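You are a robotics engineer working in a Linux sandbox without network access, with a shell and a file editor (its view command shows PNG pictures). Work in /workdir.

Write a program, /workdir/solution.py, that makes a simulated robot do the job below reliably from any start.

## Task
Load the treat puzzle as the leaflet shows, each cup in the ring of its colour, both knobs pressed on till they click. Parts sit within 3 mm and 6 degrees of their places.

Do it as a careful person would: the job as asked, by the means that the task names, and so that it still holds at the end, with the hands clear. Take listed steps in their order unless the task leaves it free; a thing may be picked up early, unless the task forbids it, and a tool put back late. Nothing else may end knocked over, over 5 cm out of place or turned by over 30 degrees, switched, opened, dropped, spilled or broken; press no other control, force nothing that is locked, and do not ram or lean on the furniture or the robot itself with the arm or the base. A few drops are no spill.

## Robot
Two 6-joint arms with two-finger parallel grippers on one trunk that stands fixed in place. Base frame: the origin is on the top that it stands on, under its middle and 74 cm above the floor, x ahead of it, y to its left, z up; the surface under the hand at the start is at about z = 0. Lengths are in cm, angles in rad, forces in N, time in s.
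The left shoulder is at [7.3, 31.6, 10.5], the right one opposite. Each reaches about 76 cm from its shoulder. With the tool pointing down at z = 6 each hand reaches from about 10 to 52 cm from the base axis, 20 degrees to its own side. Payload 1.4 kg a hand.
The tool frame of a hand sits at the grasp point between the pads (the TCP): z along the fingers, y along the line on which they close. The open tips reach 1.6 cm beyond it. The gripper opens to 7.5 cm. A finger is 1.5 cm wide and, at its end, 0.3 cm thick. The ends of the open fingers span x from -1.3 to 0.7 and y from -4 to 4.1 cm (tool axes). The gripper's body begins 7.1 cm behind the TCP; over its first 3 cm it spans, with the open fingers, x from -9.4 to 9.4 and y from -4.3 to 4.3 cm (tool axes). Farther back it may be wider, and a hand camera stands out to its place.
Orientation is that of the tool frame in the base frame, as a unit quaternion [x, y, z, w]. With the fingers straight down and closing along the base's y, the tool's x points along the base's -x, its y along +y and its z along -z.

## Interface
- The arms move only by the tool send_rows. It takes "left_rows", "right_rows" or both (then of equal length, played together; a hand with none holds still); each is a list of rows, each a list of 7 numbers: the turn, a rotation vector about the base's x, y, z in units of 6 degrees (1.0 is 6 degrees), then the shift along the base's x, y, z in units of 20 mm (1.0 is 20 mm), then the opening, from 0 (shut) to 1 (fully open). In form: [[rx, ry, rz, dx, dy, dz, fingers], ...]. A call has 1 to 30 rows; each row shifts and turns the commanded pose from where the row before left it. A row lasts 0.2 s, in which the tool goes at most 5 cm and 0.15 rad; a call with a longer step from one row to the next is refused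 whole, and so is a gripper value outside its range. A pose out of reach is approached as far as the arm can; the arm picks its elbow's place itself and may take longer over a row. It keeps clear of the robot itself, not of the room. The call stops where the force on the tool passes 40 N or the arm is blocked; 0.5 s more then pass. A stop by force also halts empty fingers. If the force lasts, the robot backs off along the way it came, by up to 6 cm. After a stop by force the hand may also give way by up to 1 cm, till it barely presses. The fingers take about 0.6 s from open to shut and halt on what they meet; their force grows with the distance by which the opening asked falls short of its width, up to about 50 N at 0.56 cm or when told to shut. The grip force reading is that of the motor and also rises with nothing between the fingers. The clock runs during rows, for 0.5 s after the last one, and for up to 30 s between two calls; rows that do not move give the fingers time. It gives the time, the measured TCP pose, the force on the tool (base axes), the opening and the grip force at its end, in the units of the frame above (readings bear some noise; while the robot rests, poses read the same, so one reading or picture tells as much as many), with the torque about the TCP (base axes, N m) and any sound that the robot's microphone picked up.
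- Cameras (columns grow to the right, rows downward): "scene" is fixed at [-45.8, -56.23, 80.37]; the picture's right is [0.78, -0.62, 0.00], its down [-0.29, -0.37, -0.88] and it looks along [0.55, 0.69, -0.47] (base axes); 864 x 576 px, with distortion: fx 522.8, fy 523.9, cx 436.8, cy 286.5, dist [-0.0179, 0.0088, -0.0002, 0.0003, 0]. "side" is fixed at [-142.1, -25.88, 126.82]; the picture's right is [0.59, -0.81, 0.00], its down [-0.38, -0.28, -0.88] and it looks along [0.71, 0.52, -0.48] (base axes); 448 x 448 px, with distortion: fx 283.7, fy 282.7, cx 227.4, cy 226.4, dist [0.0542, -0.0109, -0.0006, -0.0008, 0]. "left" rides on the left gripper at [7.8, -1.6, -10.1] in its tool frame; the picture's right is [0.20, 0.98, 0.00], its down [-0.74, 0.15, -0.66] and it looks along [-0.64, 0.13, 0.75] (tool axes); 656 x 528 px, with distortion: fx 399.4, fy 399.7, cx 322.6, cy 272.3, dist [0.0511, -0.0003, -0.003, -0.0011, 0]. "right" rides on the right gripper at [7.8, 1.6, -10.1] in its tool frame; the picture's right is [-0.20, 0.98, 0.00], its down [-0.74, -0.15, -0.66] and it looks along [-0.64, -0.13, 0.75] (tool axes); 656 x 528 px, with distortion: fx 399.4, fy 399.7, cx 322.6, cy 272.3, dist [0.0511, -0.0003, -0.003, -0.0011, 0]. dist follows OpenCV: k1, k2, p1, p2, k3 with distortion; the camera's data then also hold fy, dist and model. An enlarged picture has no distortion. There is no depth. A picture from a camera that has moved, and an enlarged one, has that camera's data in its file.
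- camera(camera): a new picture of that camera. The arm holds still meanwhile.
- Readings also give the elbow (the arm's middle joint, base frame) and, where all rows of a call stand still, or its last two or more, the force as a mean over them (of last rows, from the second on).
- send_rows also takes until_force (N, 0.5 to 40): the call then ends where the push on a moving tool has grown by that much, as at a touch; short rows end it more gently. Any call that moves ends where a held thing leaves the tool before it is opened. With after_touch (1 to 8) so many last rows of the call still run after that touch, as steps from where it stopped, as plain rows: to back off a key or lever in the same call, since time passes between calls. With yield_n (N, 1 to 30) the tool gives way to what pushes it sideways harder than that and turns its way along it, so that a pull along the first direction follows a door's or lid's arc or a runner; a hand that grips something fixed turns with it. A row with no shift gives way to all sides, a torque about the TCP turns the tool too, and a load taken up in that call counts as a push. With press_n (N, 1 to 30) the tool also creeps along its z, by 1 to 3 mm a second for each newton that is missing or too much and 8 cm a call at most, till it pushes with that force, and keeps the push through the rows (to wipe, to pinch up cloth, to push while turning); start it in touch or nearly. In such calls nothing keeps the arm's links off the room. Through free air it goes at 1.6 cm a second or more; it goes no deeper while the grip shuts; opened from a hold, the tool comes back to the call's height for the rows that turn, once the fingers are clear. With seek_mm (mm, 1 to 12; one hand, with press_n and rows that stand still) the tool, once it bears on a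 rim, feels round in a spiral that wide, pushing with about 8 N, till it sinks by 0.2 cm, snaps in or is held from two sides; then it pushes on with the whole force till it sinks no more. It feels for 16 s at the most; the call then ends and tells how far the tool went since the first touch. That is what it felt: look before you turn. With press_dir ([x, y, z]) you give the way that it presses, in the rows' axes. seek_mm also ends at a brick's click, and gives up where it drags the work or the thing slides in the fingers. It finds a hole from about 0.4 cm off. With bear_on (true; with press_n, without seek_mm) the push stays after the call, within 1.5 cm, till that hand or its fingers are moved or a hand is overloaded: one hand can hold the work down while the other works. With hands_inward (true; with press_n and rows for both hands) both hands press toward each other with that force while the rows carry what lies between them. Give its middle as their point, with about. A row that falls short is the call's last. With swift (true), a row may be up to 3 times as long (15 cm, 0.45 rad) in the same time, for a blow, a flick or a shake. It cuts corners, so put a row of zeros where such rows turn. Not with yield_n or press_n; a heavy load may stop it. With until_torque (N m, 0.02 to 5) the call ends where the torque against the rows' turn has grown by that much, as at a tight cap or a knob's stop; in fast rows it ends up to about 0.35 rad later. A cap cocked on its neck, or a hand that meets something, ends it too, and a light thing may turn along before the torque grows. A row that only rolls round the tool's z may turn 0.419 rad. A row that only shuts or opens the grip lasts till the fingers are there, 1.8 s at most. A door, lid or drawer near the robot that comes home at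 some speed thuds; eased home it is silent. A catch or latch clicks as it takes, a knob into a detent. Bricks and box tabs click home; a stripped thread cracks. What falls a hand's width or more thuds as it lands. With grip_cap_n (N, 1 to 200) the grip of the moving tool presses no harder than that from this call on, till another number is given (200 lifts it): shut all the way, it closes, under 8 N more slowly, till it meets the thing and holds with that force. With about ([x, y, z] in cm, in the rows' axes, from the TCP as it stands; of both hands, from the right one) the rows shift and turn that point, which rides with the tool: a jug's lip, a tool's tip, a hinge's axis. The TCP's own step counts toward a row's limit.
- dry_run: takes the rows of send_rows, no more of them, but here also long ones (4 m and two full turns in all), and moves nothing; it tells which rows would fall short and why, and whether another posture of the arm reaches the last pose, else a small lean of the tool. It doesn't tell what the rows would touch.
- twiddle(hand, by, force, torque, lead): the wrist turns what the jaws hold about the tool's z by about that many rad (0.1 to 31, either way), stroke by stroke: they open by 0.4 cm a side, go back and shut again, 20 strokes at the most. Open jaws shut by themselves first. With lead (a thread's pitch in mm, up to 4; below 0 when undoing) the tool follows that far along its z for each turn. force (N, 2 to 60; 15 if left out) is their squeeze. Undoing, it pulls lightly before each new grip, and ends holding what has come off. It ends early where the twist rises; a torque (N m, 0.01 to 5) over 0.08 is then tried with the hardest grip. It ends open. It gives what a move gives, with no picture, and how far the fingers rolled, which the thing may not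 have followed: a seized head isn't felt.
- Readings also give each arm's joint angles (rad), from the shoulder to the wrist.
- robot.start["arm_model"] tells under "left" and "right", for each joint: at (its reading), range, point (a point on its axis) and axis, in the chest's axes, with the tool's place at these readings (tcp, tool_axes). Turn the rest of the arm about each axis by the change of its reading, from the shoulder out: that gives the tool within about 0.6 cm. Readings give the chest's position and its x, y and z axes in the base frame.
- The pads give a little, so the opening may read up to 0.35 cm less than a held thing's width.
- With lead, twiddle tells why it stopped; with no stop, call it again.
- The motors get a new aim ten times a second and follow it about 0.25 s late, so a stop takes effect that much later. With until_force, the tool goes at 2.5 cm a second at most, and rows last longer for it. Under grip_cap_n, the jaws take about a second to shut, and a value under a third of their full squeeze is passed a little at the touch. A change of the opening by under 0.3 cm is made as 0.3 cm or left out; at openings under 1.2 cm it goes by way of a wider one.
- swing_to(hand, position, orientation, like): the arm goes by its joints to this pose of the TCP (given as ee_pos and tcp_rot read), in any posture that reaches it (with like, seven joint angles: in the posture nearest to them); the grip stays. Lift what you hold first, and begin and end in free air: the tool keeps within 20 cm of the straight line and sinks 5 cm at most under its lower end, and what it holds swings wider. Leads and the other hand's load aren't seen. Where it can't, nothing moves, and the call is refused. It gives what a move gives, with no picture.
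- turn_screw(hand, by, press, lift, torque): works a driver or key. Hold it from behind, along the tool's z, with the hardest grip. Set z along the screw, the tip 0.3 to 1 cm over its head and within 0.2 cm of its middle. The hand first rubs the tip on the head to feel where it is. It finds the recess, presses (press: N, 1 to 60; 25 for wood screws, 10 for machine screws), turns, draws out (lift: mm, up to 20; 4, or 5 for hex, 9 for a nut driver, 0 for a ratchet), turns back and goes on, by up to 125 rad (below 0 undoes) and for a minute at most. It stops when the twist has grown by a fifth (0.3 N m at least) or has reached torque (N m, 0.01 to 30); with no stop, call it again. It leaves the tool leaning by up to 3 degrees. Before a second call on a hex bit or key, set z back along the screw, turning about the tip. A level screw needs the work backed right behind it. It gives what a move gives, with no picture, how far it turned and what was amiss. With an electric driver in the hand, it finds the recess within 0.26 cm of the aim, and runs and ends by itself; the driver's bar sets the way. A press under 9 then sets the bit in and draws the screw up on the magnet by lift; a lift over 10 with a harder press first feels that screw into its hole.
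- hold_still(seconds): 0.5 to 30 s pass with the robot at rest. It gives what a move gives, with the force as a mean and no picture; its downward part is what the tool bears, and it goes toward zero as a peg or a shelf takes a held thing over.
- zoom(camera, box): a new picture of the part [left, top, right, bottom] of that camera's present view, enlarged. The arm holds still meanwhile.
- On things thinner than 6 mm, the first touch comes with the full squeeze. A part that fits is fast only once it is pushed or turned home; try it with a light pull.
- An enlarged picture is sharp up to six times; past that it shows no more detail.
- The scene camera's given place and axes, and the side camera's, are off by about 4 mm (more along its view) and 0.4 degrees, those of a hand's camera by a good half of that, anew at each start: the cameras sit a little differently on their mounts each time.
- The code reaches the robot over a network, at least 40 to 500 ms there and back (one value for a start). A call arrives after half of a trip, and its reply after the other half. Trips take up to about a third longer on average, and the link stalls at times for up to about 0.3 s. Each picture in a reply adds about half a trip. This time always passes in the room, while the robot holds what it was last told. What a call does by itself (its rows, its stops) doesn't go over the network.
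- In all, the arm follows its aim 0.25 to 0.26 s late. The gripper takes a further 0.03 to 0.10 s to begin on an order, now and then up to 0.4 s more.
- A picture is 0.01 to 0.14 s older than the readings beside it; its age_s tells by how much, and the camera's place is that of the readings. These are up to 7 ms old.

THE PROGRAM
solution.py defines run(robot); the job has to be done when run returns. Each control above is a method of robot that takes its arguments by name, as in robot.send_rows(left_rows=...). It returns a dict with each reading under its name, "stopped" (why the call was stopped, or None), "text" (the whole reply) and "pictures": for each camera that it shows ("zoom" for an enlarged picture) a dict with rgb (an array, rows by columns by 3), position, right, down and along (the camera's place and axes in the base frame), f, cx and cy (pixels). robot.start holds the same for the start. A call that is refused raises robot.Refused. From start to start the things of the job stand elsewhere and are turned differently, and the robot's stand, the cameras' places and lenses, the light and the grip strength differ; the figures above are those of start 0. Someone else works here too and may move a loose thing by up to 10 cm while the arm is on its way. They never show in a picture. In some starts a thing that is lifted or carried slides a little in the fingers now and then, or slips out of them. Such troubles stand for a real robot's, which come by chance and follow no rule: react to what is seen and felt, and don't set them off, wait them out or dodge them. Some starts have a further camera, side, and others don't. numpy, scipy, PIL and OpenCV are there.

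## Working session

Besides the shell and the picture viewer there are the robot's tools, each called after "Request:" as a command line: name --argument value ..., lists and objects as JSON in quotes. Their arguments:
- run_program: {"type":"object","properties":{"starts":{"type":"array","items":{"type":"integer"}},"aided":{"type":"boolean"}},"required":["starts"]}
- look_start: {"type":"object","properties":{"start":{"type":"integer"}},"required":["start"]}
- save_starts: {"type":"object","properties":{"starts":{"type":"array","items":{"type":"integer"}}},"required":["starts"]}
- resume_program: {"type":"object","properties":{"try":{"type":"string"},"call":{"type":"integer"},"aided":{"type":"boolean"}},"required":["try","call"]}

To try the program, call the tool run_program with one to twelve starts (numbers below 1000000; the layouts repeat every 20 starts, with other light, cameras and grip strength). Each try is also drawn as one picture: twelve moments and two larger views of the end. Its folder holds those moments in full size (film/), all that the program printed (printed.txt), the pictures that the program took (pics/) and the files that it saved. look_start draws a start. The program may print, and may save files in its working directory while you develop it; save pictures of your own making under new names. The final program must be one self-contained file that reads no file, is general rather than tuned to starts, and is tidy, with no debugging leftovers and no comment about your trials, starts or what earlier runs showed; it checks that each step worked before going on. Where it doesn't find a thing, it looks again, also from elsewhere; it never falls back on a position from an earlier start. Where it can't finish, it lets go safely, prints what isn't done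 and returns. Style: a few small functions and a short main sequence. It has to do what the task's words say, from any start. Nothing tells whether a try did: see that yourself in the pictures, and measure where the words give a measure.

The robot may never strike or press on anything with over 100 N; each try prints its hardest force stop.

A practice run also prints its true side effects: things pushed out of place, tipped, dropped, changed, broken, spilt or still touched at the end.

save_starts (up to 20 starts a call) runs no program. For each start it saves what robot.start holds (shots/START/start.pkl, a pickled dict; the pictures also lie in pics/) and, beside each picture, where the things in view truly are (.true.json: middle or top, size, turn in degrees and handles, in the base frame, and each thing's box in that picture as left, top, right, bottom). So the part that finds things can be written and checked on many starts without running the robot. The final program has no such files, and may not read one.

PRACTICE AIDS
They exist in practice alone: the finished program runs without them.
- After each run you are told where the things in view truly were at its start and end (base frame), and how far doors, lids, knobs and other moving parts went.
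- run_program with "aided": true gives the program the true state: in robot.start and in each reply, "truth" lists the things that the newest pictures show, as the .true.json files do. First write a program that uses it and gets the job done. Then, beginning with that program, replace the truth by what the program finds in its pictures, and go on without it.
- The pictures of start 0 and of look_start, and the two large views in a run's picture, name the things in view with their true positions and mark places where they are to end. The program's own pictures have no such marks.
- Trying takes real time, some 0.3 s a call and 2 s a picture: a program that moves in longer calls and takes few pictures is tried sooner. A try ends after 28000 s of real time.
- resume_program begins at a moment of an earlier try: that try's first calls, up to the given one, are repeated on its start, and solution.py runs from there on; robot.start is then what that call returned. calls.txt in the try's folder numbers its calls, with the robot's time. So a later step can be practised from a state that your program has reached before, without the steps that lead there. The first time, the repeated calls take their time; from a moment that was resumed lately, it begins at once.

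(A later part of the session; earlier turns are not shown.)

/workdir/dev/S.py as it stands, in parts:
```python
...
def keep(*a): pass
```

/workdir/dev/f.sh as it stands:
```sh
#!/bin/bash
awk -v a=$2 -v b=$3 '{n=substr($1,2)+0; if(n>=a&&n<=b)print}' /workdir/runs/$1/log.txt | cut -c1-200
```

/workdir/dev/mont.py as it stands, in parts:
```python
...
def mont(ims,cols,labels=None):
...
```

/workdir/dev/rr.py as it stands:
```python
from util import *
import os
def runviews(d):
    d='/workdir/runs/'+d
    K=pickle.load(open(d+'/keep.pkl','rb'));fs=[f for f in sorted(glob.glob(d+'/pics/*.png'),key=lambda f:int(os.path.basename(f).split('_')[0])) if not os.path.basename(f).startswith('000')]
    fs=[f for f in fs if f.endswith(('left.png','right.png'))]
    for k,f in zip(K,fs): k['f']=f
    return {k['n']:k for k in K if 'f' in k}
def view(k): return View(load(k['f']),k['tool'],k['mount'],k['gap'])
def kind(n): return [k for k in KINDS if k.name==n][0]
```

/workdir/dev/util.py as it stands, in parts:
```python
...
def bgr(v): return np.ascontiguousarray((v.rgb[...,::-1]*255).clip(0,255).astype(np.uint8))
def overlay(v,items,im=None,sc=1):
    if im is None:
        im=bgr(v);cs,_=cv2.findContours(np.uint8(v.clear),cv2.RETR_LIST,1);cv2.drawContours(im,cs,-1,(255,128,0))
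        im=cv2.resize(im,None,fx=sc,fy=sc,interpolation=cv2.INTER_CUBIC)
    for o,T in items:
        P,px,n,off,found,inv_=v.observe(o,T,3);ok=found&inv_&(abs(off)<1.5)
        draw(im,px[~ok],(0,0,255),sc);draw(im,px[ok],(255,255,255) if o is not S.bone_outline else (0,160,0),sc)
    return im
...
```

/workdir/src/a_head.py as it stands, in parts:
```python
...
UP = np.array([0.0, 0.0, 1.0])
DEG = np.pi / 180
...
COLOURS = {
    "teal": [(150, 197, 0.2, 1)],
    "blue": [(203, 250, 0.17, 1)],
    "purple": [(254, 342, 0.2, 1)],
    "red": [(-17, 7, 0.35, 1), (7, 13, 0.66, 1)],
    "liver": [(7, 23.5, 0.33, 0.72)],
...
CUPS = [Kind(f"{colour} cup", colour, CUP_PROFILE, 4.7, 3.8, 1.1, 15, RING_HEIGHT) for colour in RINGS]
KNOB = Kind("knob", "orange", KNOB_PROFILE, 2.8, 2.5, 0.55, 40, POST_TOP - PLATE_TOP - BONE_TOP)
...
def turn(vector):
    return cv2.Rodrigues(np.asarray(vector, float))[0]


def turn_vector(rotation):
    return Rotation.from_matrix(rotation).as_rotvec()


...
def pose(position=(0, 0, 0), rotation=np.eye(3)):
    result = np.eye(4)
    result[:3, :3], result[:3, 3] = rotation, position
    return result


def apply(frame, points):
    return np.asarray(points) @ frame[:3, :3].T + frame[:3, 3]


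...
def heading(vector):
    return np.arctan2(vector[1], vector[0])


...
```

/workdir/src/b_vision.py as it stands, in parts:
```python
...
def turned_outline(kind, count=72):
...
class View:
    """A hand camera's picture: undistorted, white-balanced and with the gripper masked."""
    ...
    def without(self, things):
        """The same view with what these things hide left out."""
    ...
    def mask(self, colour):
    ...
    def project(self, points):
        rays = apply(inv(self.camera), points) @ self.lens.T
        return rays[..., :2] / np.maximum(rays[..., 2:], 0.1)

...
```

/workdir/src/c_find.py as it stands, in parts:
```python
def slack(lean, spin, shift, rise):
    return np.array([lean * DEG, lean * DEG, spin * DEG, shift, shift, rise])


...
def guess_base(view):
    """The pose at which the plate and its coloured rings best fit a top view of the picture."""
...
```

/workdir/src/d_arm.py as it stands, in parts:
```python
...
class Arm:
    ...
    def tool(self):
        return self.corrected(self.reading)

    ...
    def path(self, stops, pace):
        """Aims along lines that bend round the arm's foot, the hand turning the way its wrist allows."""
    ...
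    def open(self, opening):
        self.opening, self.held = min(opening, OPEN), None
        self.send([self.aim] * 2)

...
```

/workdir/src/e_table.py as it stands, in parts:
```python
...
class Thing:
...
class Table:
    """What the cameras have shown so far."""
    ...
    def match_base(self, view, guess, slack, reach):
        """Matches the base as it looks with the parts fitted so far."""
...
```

View /tmp/a.png

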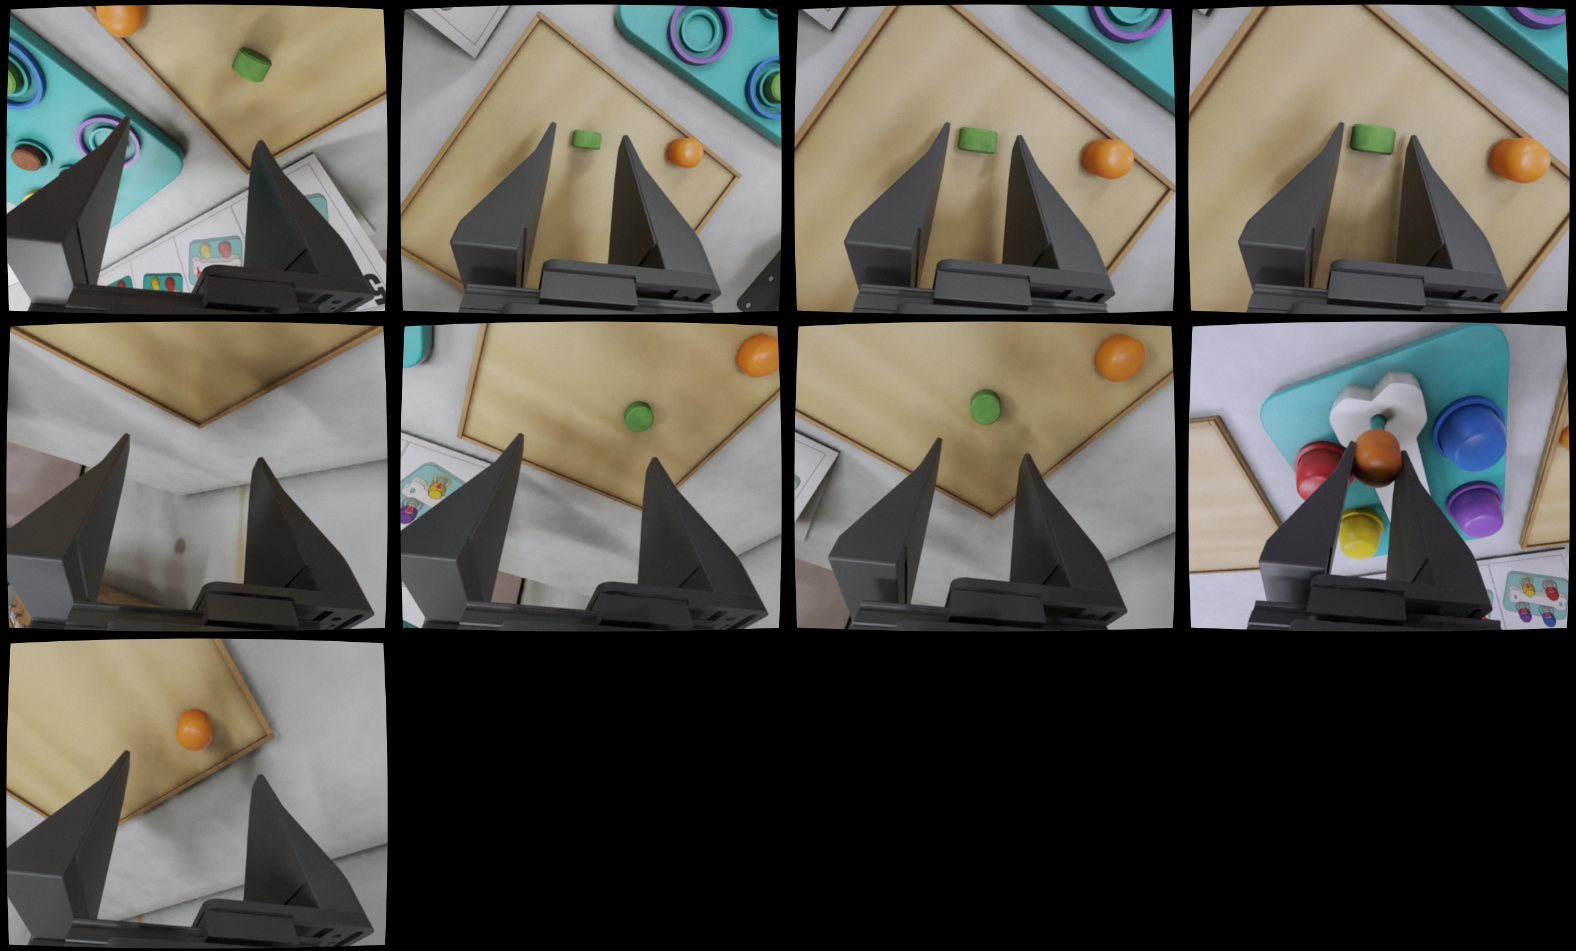

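```bash
cd /workdir/dev; python3 - <<'E'
from rr import *
for r in ('015_start7','015_start3'):
  K=runviews(r)
  W=[]
  for n,k in K.items():
    v=view(k);W.append(v.white/v.white.mean())
    if k['held'] and k['held'][0]=='knob':
        c=v.project(apply(v.tool@k['held'][1],[(0,0,1.25)]))[0];x,y=np.int32(c)
        h=v.hsv[y-35:y+35:14,x]
        print(n,v.white,h.round(2).tolist().__repr__()[:0],' '.join(f'{a:.0f}/{b:.2f}/{c:.2f}' for a,b,c in h))
  W=np.array(W);print(r,np.percentile(W,[0,10,50,90,100],axis=0))
K=runviews('015_start7');v=view(K[532]);raw=cv2.imread(K[532]['f'])
K3=runviews('015_start3');ims=[raw,bgr(v),np.uint8(v.mask('orange')*255)]
for n in (562,565,577): 
    v=view(K3[n]);ims.append(overlay(v,[(turned_outline(KNOB),v.tool@K3[n]['held'][1])]))
cv2.imwrite('/tmp/a.png',mont(ims,3))
E
./f.sh 015_start3 550 562; ./f.sh 015_start3 594 632
```

```text
532 [0.71 0.73 0.66]  22/0.68/0.59 25/0.73/0.62 25/0.71/0.62 19/0.54/0.51 23/0.81/0.24
560 [0.69 0.7  0.69]  29/0.71/0.70 30/0.70/0.72 30/0.70/0.71 24/0.50/0.67 24/0.83/0.27
562 [0.65 0.67 0.66]  28/0.71/0.64 30/0.70/0.68 30/0.71/0.67 24/0.50/0.64 24/0.83/0.25
565 [0.65 0.66 0.65]  27/0.70/0.63 30/0.71/0.67 29/0.71/0.66 24/0.50/0.62 24/0.82/0.24
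595 [0.77 0.78 0.76]  25/0.73/0.62 26/0.77/0.62 25/0.78/0.58 22/0.73/0.40 25/0.86/0.26
597 [0.69 0.7  0.69]  25/0.73/0.54 25/0.76/0.57 25/0.80/0.53 23/0.82/0.36 25/0.88/0.25
603 [0.68 0.7  0.69]  25/0.72/0.55 25/0.76/0.57 25/0.79/0.52 24/0.84/0.35 25/0.88/0.27
608 [0.72 0.74 0.72]  25/0.73/0.57 25/0.76/0.60 25/0.79/0.56 23/0.78/0.39 26/0.86/0.27
614 [0.78 0.8  0.79]  25/0.72/0.63 25/0.75/0.66 25/0.79/0.61 22/0.74/0.43 25/0.86/0.30
015_start7 [[0.98 1.01 0.94]
 [0.99 1.01 0.98]
 [1.   1.02 0.99]
 [1.   1.02 1.  ]
 [1.02 1.04 1.  ]]
562 [0.65 0.67 0.65]  21/0.79/0.51 21/0.76/0.53 22/0.77/0.52 19/0.61/0.43 24/0.84/0.26
565 [0.69 0.7  0.68]  21/0.77/0.52 20/0.77/0.54 21/0.78/0.47 24/0.85/0.30 21/0.69/0.26
571 [0.69 0.7  0.68]  20/0.78/0.53 20/0.76/0.55 22/0.78/0.49 22/0.80/0.33 21/0.69/0.26
577 [0.63 0.65 0.62]  21/0.78/0.49 20/0.77/0.50 21/0.78/0.45 23/0.80/0.30 21/0.74/0.24
611 [0.69 0.71 0.69]  29/0.77/0.76 31/0.77/0.80 31/0.70/0.80 27/0.57/0.76 26/0.78/0.61
616 [0.64 0.66 0.64]  29/0.77/0.70 31/0.77/0.74 31/0.71/0.74 27/0.55/0.71 26/0.79/0.55
619 [0.63 0.65 0.62]  29/0.77/0.68 31/0.78/0.73 31/0.72/0.72 26/0.56/0.70 25/0.79/0.54
623 [0.62 0.64 0.62]  28/0.77/0.67 31/0.78/0.72 30/0.72/0.71 26/0.55/0.68 25/0.79/0.53
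015_start3 [[0.99 1.01 0.96]
 [0.99 1.01 0.98]
 [1.   1.02 0.98]
 [1.   1.02 0.99]
 [1.02 1.02 0.99]]
#550 816s PLAN knob True left -0.1 tilt 0 [30.2 44.4  3. ] 30 [30.2 22.6  6.6] -77
#552 821s    seen left knob[30.3 44.3  0.7]
#554 826s    pick [ 1.  -0.  -0.2] 72 1.0
#557 830s    pick [-0.3  0.7  0.2] 72 1.0
#558 832s    shut [0.5 0.3 1.8] 2.62
#562 840s    held [ 0.2  0.1 -0.1] [ 0. -0. -0.] 37 37 0.97 
#562 840s    base 105 0.58
#562 840s    base 107 0.59
#562 840s    seen left 
#594 879s PLAN knob True left 0.1 tilt 0 [23.5 40.   3.9] 30 [29.5  4.7  6.6] 59
#596 884s    seen left knob[23.  40.5  0.7]
#602 894s    pick [ 0.2  0.3 -0.2] 72 1.0
#604 897s    pick [-0.2 -0.1  0. ] 72 1.0
#607 902s    shut [ 0.4  1.  -1.3] 2.66
#611 909s    held [ 0.2  0.2 -0.1] [-0.1 -0.   0. ] 34 34 0.94 
#611 909s    base 164 0.84
#611 909s    base 164 0.84
#611 909s    seen left 
#616 916s    sight 149 0.82 [-0.1  0.8 -0.2]
#616 916s       truth: est-true mm [-1.   1.1  0.4] tilt 1 base [30.0, 14.5] -90.0
#616 916s    miss [ 0.4 -0.8  2.9]
#619 919s    sight 131 0.78 [ 0.7 -0.4  0.5]
#619 919s       truth: est-true mm [-0.8  0.4  0.3] tilt 1 base [30.0, 14.5] -90.0
#619 919s    miss [ 0.3  1.  -1.2]
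#623 923s    sight 133 0.79 [-0.3 -1.   0.4]
#623 923s       truth: est-true mm [-0.7  1.3  0.1] tilt 1 base [30.0, 14.5] -90.0
#623 923s    miss [ 0.7  0.2 -0.4]
#624 925s      lower [-0.7  0.9 12.1] [ 0.8 -0.8  0. ] [-1.3  0.3  1.3]
#625 926s      lower [0.5 0.1 9.9] [0.  0.8 0.1] [-1.9  0.2 -1.5]
#626 928s      lower [0.5 0.2 6.9] [0.7 0.  0.6] [-2.4  0.1 -1.5]
#627 929s      lower [-0.1 -0.   3.4] [0.8 0.8 0. ] [-2.4  0.1 -1.4]
#628 930s      lower [ 0.1 -0.1  2. ] [0.7 0.5 2.4] [-2.7  0.3 -3.5]
#629 931s      lower [ 0. -0.  2.] [1.7 0.2 3.3] [-2.8  0.3 -5.1]
#630 932s      lower [ 0.  -0.1  1.8] [1.7 1.  5.5] [-3.   0.5 -6.8]
#631 934s      lower [ 0.  -0.2  1.7] [1.8 1.3 6.6] [-3.2  0.8 -8.1]
```

View /tmp/a.png

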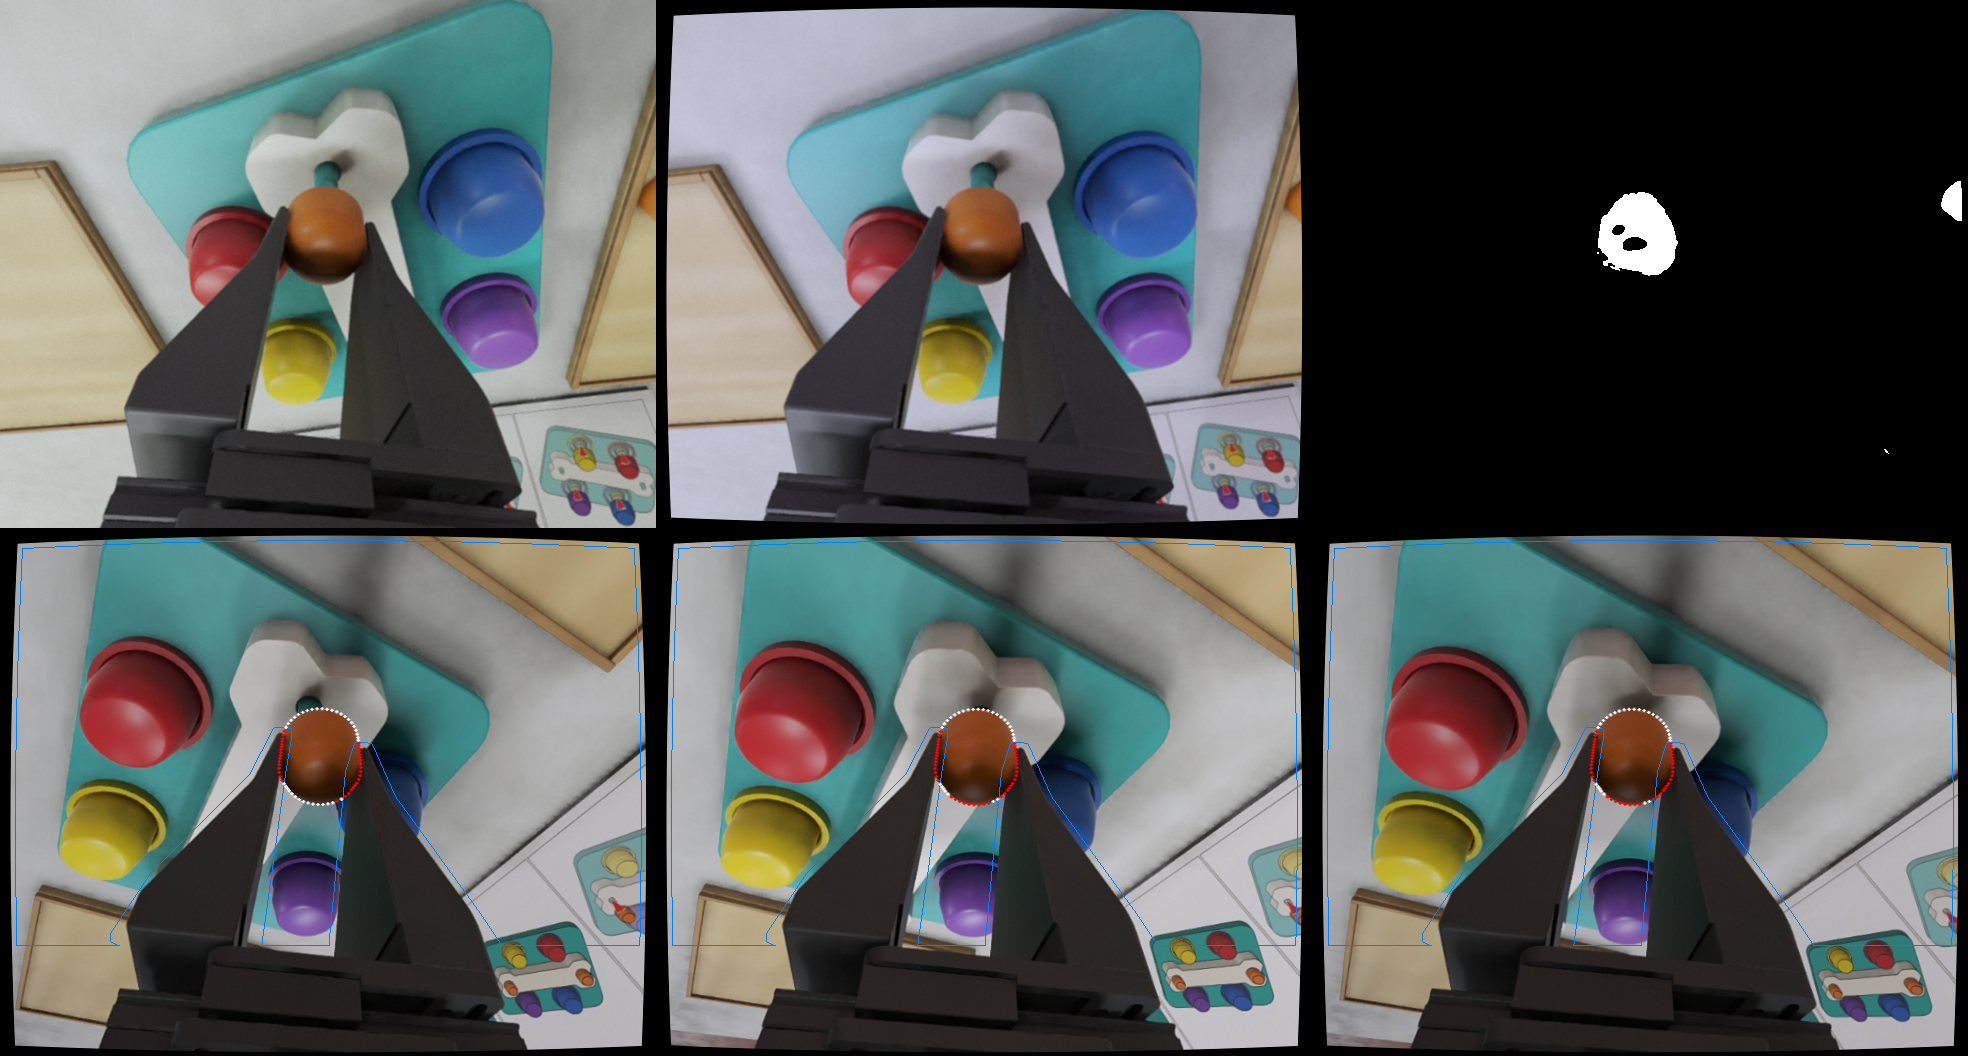

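```bash
cd /workdir/dev; cat e2.py; cat cal1.py | head -20
```

```text
from cal1 import *
np.set_printoptions(precision=1)
ims=[];L=[]
for run in('013_start8','013_start9'):
    K=list(runviews(run).values())
    for k in K:
        if not k['held'] or not('cup' in k['held'][0] or 'knob' in k['held'][0]): continue
        kd=kind(k['held'][0]);v=view(k);g=v.tool@k['held'][1];g=v.match(outline_of(kd),g,slack(.3,.5,.05,.05),5).pose;H=Thing(kd,g);_,Bt=things(k,np.eye(4))
        tb=Table();tb.done=[a for a,_ in STEPS].index(kd)+(kd is KNOB and k['n']>710);w=v.without([H]);O=[]
        m=tb.match_base(w,Bt,slack(3,3,1,1),45);mm=w.match;w.match=lambda o,*a:(O.append(o),mm(o,*a))[1];m=tb.match_base(w,m.pose,slack(.5,.7,.4,.4),20)
        key='hiding' if kd in CUPS else kd.name;e=apply(inv(m.pose),H.middle);t=min([apply(inv(Bt),t['centre']) for t in k['truth'] if key in t['name']]+[e*0],key=lambda c:norm(c-e))
        print(run[-1],k['n'],kd.name[:4],m.hits,round(m.share,2),10*(e-t),end=' | ')
        if k['n'] in(536,586,620,682,722,726): ims.append(overlay(w,[(O[0],m.pose)])[:440]);L.append(k['n'])
cv2.imwrite('/tmp/a.png',mont(ims,3,L))
from rr import *
# base calibration
names=['top_in','top_dz','low_z','low_in','RO','RI','RH','rx','ry','bias_ring','bias_teal','postr','postx']
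p0=np.array([.036,.036,.32,0,2.9,2.5,.7,4.6,6.6,0,0,.47,8.8])
PT=1.8
def mk(p):
    P=dict(zip(names,p))
    def o(eye):
        st=[]
        for c,(x,y) in RINGS.items():
            x,y=np.sign(x)*P['rx'],np.sign(y)*P['ry']
            for r,s in((P['RO'],1),(P['RI'],-1)):
                st.append(wall(c,(x,y,0)+r*spokes(48),s*spokes(48),PT,PT+P['RH'],eye))
        half=np.r_[PLATE_HALF,0]
        for out in spokes(4,-45*DEG,315*DEG):
            e=out*half+np.outer(np.linspace(-1,1,28),np.cross(UP,out)*(half-2.7))
            e=e-(P['top_in'] if (eye-e[0])@out<0 else P['low_in'])*out
            st.append(wall('teal',e,np.tile(out,(28,1)),P['low_z'],PT-P['top_dz'],eye))
        for x in(-P['postx'],P['postx']):
            a=np.cross(UP,eye-(x,0,0));a*=P['postr']/norm(a);sh=np.array([(x,0,POST_TOP-1.3),(x,0,POST_TOP-.5)])
```

```bash
cd /workdir/dev; grep -A8 "def things" cal1.py; cat > e3.py <<'E'
from rr import *
from cal1 import things
def chain(run,ns,done):
    K=runviews(run);ims=[];B=None
    for n in ns:
        k=K[n];v=view(k);H=Thing(kind(k['held'][0]),v.tool@k['held'][1]);w=v.without([H]);tb=Table();tb.done=done;O=[]
        mm=w.match;w.match=lambda o,*a:(O.append(o),mm(o,*a))[1]
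        m=tb.match_base(w,guess_base(w),slack(3,3,1,1),45) if B is None else tb.match_base(w,B,slack(.5,.7,.3,.3),20)
        B=m.pose;print(n,m.hits,m.share,B[:3,3],turn_vector(B[:3,:3]@turn(-heading(B[:,0])*UP))/DEG)
        ims.append(overlay(w,[(O[-1],B)],sc=1.5)[:660])
    return ims
if __name__=='__main__':
    cv2.imwrite('/tmp/a.png',mont(chain('015_start3',(562,577),12)+chain('015_start3',(611,623),13),2))
E
python3 e3.py
```

```text
def things(k,B):
    out=[]
    b=[t for t in k['truth'] if t['name']=='puzzle base'][0];Bt=pose([*b['centre'][:2],0],turn(UP*b['yaw']*DEG))
    for t in k['truth']:
        m=apply(inv(Bt),t['centre'])
        for kd,seat in STEPS:
            if (('cup' in kd.name and t['name']=='hiding cup') or kd.name in t['name']) and norm(m-seat-(kd.height/2+PT-PLATE_TOP)*UP)<.35: out.append(Thing(kd,B@pose((*m[:2],seat[2]+PT-PLATE_TOP))))
    return out,Bt
if __name__=='__main__':
562 105 0.5833333333333334 [29.69 13.47  0.33] [-2.88 -1.28  0.03]
577 90 0.5294117647058824 [29.77 13.41  0.25] [-3.24 -1.03  0.03]
611 164 0.8367346938775511 [29.77 13.14  0.26] [ 0.25 -0.43 -0.  ]
623 133 0.7869822485207101 [29.8  13.08  0.33] [ 0.24 -0.8  -0.  ]
```

View /tmp/a.png

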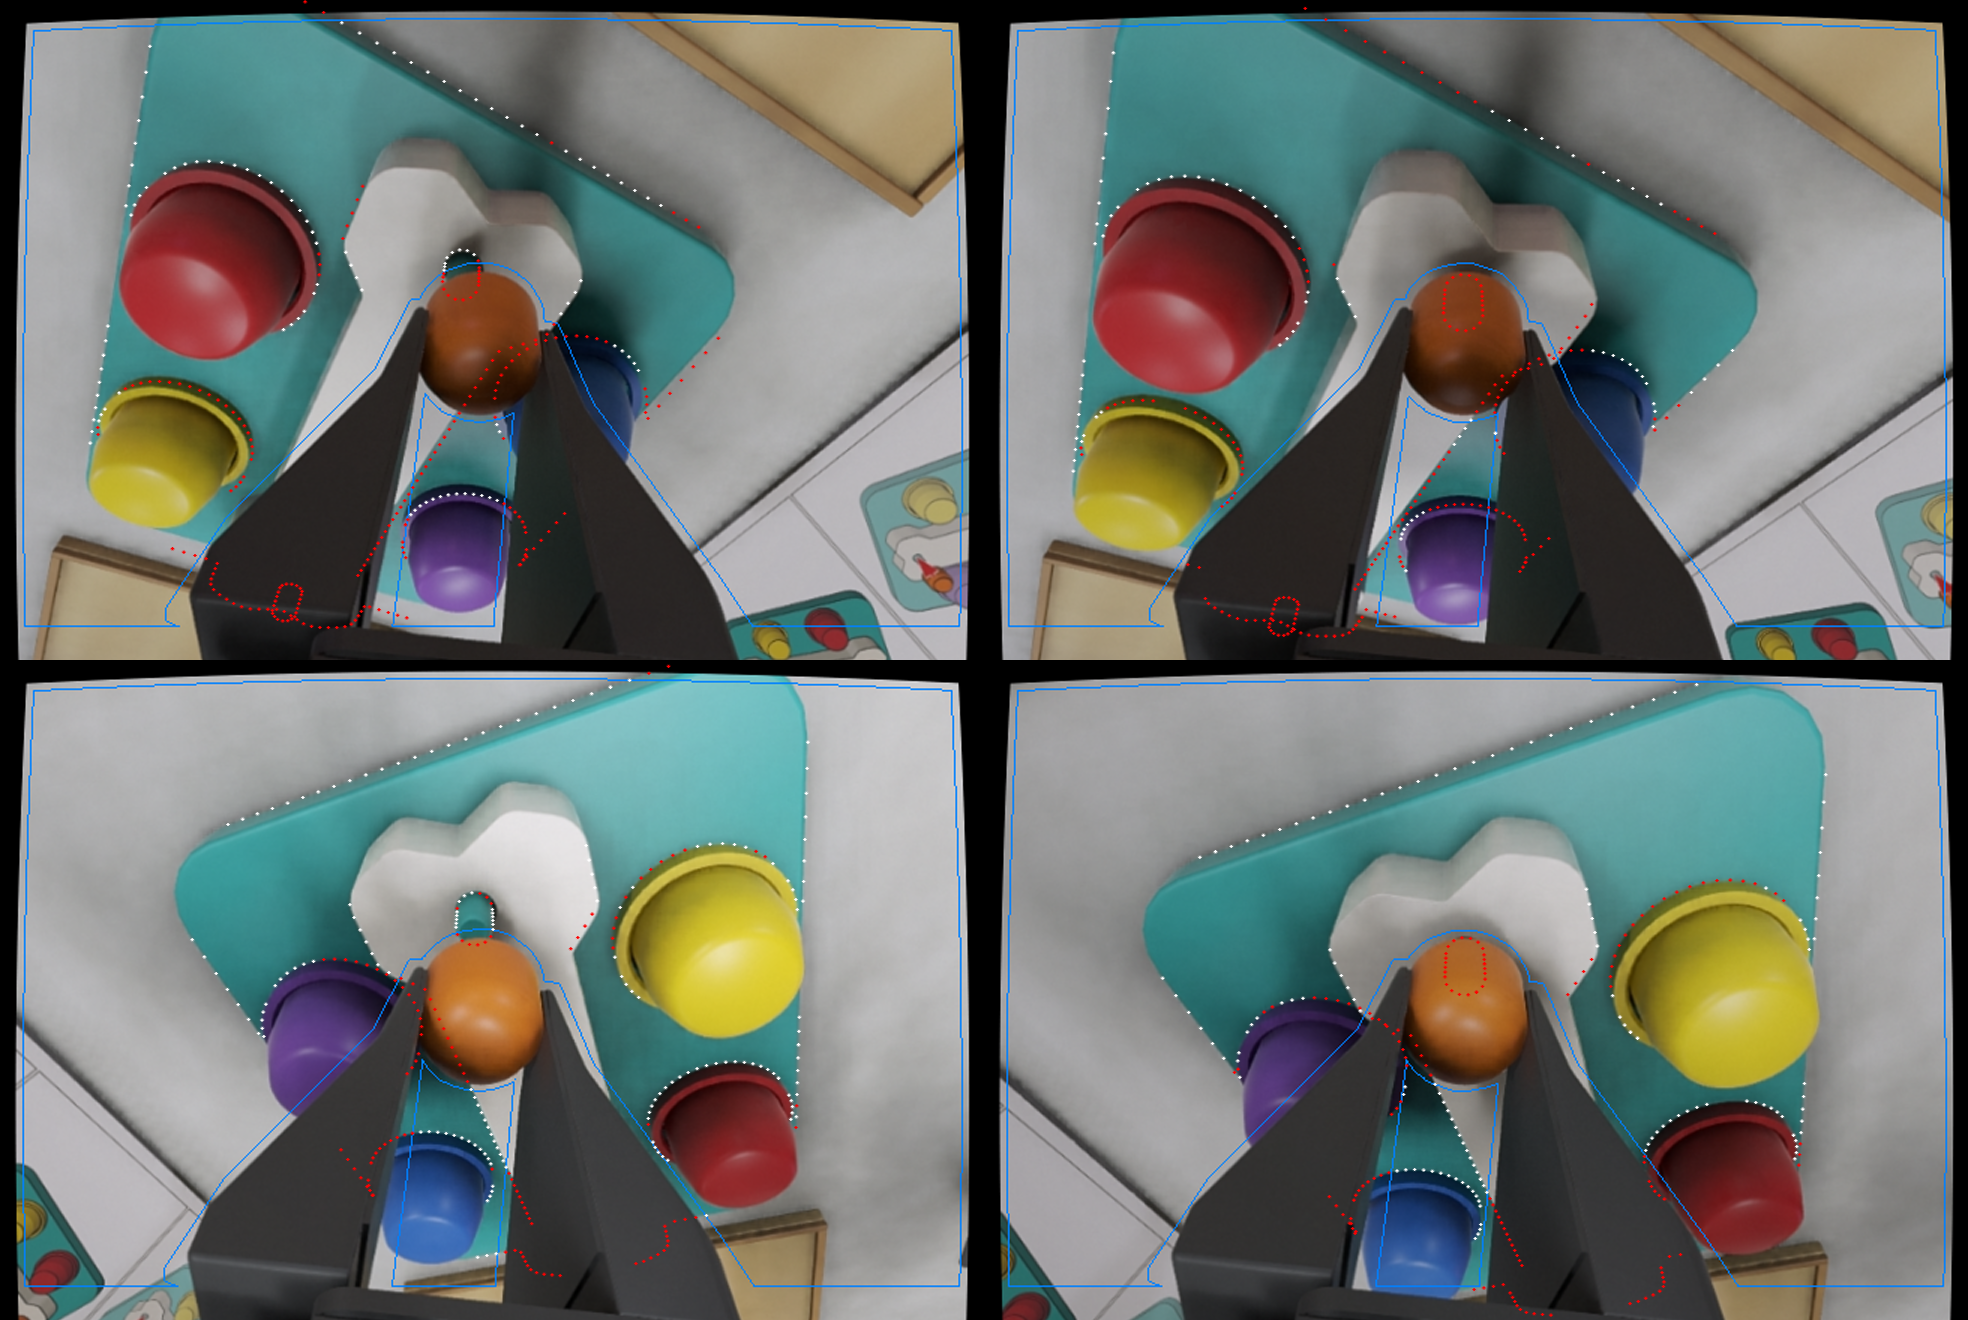

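```bash
cd /workdir/dev; cat > e4.py <<'E'
from rr import *
import sys,multiprocessing as mp
RUNS=sorted(os.path.basename(os.path.dirname(f)) for f in glob.glob('/workdir/runs/01[5-9]*/keep.pkl'))
def groups(run):
    K=list(runviews(run).values());G=[];prev=None
    done={};d=0
    marks=[int(l.split()[0][1:]) for l in open(f'/workdir/runs/{run}/log.txt') if 'RESULT' in l or ('press' in l and 'True' in l)]
    for k in K:
        k['done']=sum(m<k['n'] for m in marks)
        if k['held']:
            if not prev: G.append([])
            G[-1].append(k)
        prev=k['held']
    return [g for g in G if len(g)>1 and g[0]['truth']]
def ev(run):
    out=[]
    for g in groups(run):
        B=None;kd=kind(g[0]['held'][0]);tb=Table();tb.done=min(g[0]['done'],13)
        for k in g[:3]:
            v=view(k);H=Thing(kd,v.tool@g[1]['held'][1]);w=v.without([H])
            m=tb.match_base(w,guess_base(w),slack(3,3,1,1),45) if B is None else tb.match_base(w,B,slack(.5,.7,.3,.3),20);first=B is None;B=m.pose
            b=[t for t in k['truth'] if t['name']=='puzzle base'][0];Bt=pose([*b['centre'][:2],0],turn(UP*b['yaw']*DEG))
            key='hiding' if kd in CUPS else kd.name;e=apply(inv(B),H.middle);c=[t for t in k['truth'] if key in t['name']]
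            if not c: continue
            t=min(c,key=lambda t:norm(apply(inv(Bt),t['centre'])-e));d=10*(e-apply(inv(Bt),t['centre']))
            if norm(d)<30: out.append((run,k['n'],kd.name,first,m.hits,m.share,norm(d[:2]),d[2],np.arccos(min(1,(inv(B)@H.pose)[2,2]))/DEG-t['tilt']))
    return out
def report(name):
    with mp.Pool(2) as p: R=sum(p.map(ev,RUNS),[])
    print('==',name)
    for key in('treat','bone','cup','knob'):
        A=np.array([r[4:] for r in R if key in r[2]]);print(f'{key:6}',len(A),'hits',A[:,0].min(),A[:,0].mean().round(),'share',A[:,1].min().round(2),A[:,1].mean().round(2),'xy',np.percentile(A[:,2],[50,90,100]),'z',np.percentile(abs(A[:,3]),[50,90,100]),'tilt',np.percentile(abs(A[:,4]),[50,90,100]))
    return R
if __name__=='__main__':
    report('now')
    bo=S.base_outline
    def far_only(eye):
        st=bo(eye);return st[:8]+[s for s in st[8:] if s[1][0,2]>1]
    S.base_outline=far_only;report('far only');S.base_outline=bo
    m0=View.mask
    def soft(s,c):
        if c in COLOURS and c not in s.masks:
            h,sa,v=cv2.split(s.hsv)
            s.masks[c]=np.float32(np.max([((h-a)%360<b-a)*np.clip(np.minimum(sa-lo,hi+(hi==1)-sa)/.2+.5,0,1) for a,b,lo,hi in COLOURS[c]],axis=0))
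        return m0(s,c)
    View.mask=soft;report('soft')
    S.base_outline=far_only;report('soft far only')
E
time python3 e4.py
```

```text
== now
treat  87 hits 123.0 206.0 share 0.51 0.74 xy [0.61 1.2  2.29] z [0.74 1.28 2.98] tilt [  0.49   1.36 179.67]
bone   12 hits 76.0 154.0 share 0.65 0.75 xy [0.45 2.05 2.15] z [0.19 0.91 1.47] tilt [0.44 0.89 0.91]
cup    48 hits 31.0 170.0 share 0.19 0.78 xy [ 1.11  1.75 26.41] z [ 0.52  1.06 10.11] tilt [0.47 1.71 3.27]
knob   21 hits 46.0 113.0 share 0.51 0.73 xy [1.12 3.31 5.05] z [0.51 1.36 1.78] tilt [0.41 3.02 3.58]
== far only
treat  87 hits 123.0 197.0 share 0.51 0.74 xy [0.63 1.22 2.38] z [0.68 1.21 2.98] tilt [  0.5    1.31 179.67]
bone   12 hits 76.0 154.0 share 0.65 0.75 xy [0.45 2.05 2.15] z [0.19 0.91 1.47] tilt [0.44 0.89 0.91]
cup    48 hits 84.0 160.0 share 0.62 0.81 xy [1.1  1.44 2.37] z [0.51 0.79 1.2 ] tilt [0.47 1.42 3.29]
knob   21 hits 40.0 94.0 share 0.53 0.71 xy [1.23 4.18 4.9 ] z [0.5  1.8  2.88] tilt [0.44 2.95 3.56]
== soft
treat  87 hits 122.0 208.0 share 0.52 0.75 xy [0.6  1.2  2.29] z [0.7  1.28 2.98] tilt [  0.49   1.37 179.67]
bone   12 hits 76.0 155.0 share 0.65 0.76 xy [0.45 2.05 2.15] z [0.18 0.91 1.47] tilt [0.44 0.9  0.92]
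cup    48 hits 31.0 171.0 share 0.2 0.78 xy [ 1.14  1.75 27.1 ] z [ 0.52  1.06 10.07] tilt [0.47 1.71 3.27]
knob   21 hits 51.0 113.0 share 0.48 0.73 xy [1.08 3.43 5.06] z [0.52 1.36 1.87] tilt [0.4  3.05 3.53]
== soft far only
treat  87 hits 122.0 199.0 share 0.52 0.75 xy [0.61 1.22 2.38] z [0.69 1.22 2.98] tilt [  0.5    1.31 179.68]
bone   12 hits 76.0 155.0 share 0.65 0.76 xy [0.45 2.05 2.15] z [0.18 0.91 1.47] tilt [0.44 0.9  0.92]
cup    48 hits 83.0 161.0 share 0.63 0.81 xy [1.13 1.44 2.37] z [0.51 0.79 1.31] tilt [0.47 1.42 3.29]
knob   21 hits 40.0 95.0 share 0.53 0.72 xy [1.23 4.25 5.04] z [0.52 1.79 2.96] tilt [0.45 2.93 3.58]
real	0m51.033s
user	1m36.665s
sys	0m0.820s
```

```bash
cd /workdir/dev; cat > e5.py <<'E'
from e4 import *
from e3 import chain
bo=S.base_outline
def far_only(eye):
    st=bo(eye);return st[:8]+[s for s in st[8:] if s[1][0,2]>1]
S.base_outline=far_only
R=report('far only')
for r in R:
    if r[6]>2 or 2.5<abs(r[8])<90: print(r[:5],np.array(r[5:]))
E
python3 e5.py
```

```text
== far only
treat  87 hits 123.0 197.0 share 0.51 0.74 xy [0.63 1.22 2.38] z [0.68 1.21 2.98] tilt [  0.5    1.31 179.67]
bone   12 hits 76.0 154.0 share 0.65 0.75 xy [0.45 2.05 2.15] z [0.19 0.91 1.47] tilt [0.44 0.89 0.91]
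cup    48 hits 84.0 160.0 share 0.62 0.81 xy [1.1  1.44 2.37] z [0.51 0.79 1.2 ] tilt [0.47 1.42 3.29]
knob   21 hits 40.0 94.0 share 0.53 0.71 xy [1.23 4.18 4.9 ] z [0.5  1.8  2.88] tilt [0.44 2.95 3.56]
('015_start13', 170, 'mint treat', True, 318) [ 0.9   2.38  1.22 -0.21]
('015_start17', 238, 'mint treat', True, 247) [ 0.86  0.79 -0.42  4.19]
('015_start17', 241, 'mint treat', False, 203) [ 0.83  0.69 -0.34 -3.21]
('015_start17', 245, 'mint treat', False, 199) [ 0.82  0.07 -0.25 -3.92]
('015_start17', 338, 'bone', True, 200) [ 0.77  2.06 -0.68  0.77]
('015_start17', 346, 'bone', False, 186) [ 0.73  2.15 -1.47 -0.91]
('015_start3', 472, 'blue cup', True, 176) [0.74 2.28 0.03 1.33]
('015_start3', 531, 'purple cup', True, 150) [ 0.76  2.37 -0.25 -0.19]
('015_start3', 562, 'knob', True, 83) [0.53 4.9  1.8  3.56]
('015_start3', 565, 'knob', False, 81) [ 0.53  4.18  2.88 -3.15]
('015_start3', 571, 'knob', False, 83) [ 0.54  4.9   2.49 -2.95]
('015_start7', 497, 'purple cup', True, 144) [0.75 0.71 0.35 3.29]
('015_start7', 505, 'purple cup', False, 93) [ 0.77  0.36  0.13 -2.69]
```

```bash
cd /workdir/dev; cat > e6.py <<'E'
from rr import *
K=runviews('015_start3');k=K[562];v=view(k);H=Thing(KNOB,v.tool@k['held'][1]);w=v.without([H]);tb=Table();tb.done=12;O=[]
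mm=w.match;w.match=lambda o,*a:(O.append(o),mm(o,*a))[1]
g=guess_base(w);ims=[]
for sl in(3,1,.5,.2,.05):
    m=tb.match_base(w,g,slack(sl,3,1,1),45);B=m.pose;print(sl,m.hits,m.share,B[:3,3],turn_vector(B[:3,:3]@turn(-heading(B[:,0])*UP))/DEG,heading(B[:,0])/DEG)
    m2=tb.match_base(w,B,slack(3,3,1,1),8);B=m2.pose;print('   ',m2.hits,m2.share,B[:3,3],turn_vector(B[:3,:3]@turn(-heading(B[:,0])*UP))/DEG)
ims=[overlay(w,[(O[-1],m.pose)],sc=2.5)[:1100,100:1400]]
M=np.zeros(v.rgb.shape,np.uint8)
for c,rgb in dict(teal=(155,160,50),red=(0,0,255),yellow=(0,255,255),blue=(255,0,0),purple=(255,0,255)).items(): M[v.mask(c)>0]=rgb
ims.append(overlay(w,[(O[-1],m.pose)],cv2.resize(M,None,fx=2.5,fy=2.5),sc=2.5)[:1100,100:1400])
cv2.imwrite('/tmp/a.png',cv2.resize(mont(ims,2),None,fx=.75,fy=.75,interpolation=cv2.INTER_AREA))
E
python3 e6.py
```

```text
3 105 0.5833333333333334 [29.69 13.47  0.33] [-2.88 -1.28  0.03] -91.27708425778727
    108 0.5966850828729282 [29.7  13.48  0.36] [-2.83 -1.45  0.04]
1 125 0.7062146892655368 [29.59 13.49 -0.14] [-0.6   0.17 -0.  ] -91.8323268642431
    124 0.7005649717514124 [29.58 13.49 -0.14] [-0.6   0.18 -0.  ]
0.5 124 0.7045454545454546 [29.59 13.49 -0.14] [-0.56  0.18 -0.  ] -91.83950037924396
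    124 0.7005649717514124 [29.58 13.49 -0.14] [-0.6   0.18 -0.  ]
0.2 124 0.7085714285714285 [29.58 13.5  -0.15] [-0.38  0.13 -0.  ] -91.83803160739089
    124 0.7005649717514124 [29.58 13.49 -0.14] [-0.6   0.18 -0.  ]
0.05 118 0.6742857142857143 [29.59 13.51 -0.19] [-0.03  0.02 -0.  ] -91.84414132943675
    124 0.7005649717514124 [29.58 13.49 -0.14] [-0.6   0.18 -0.  ]
```

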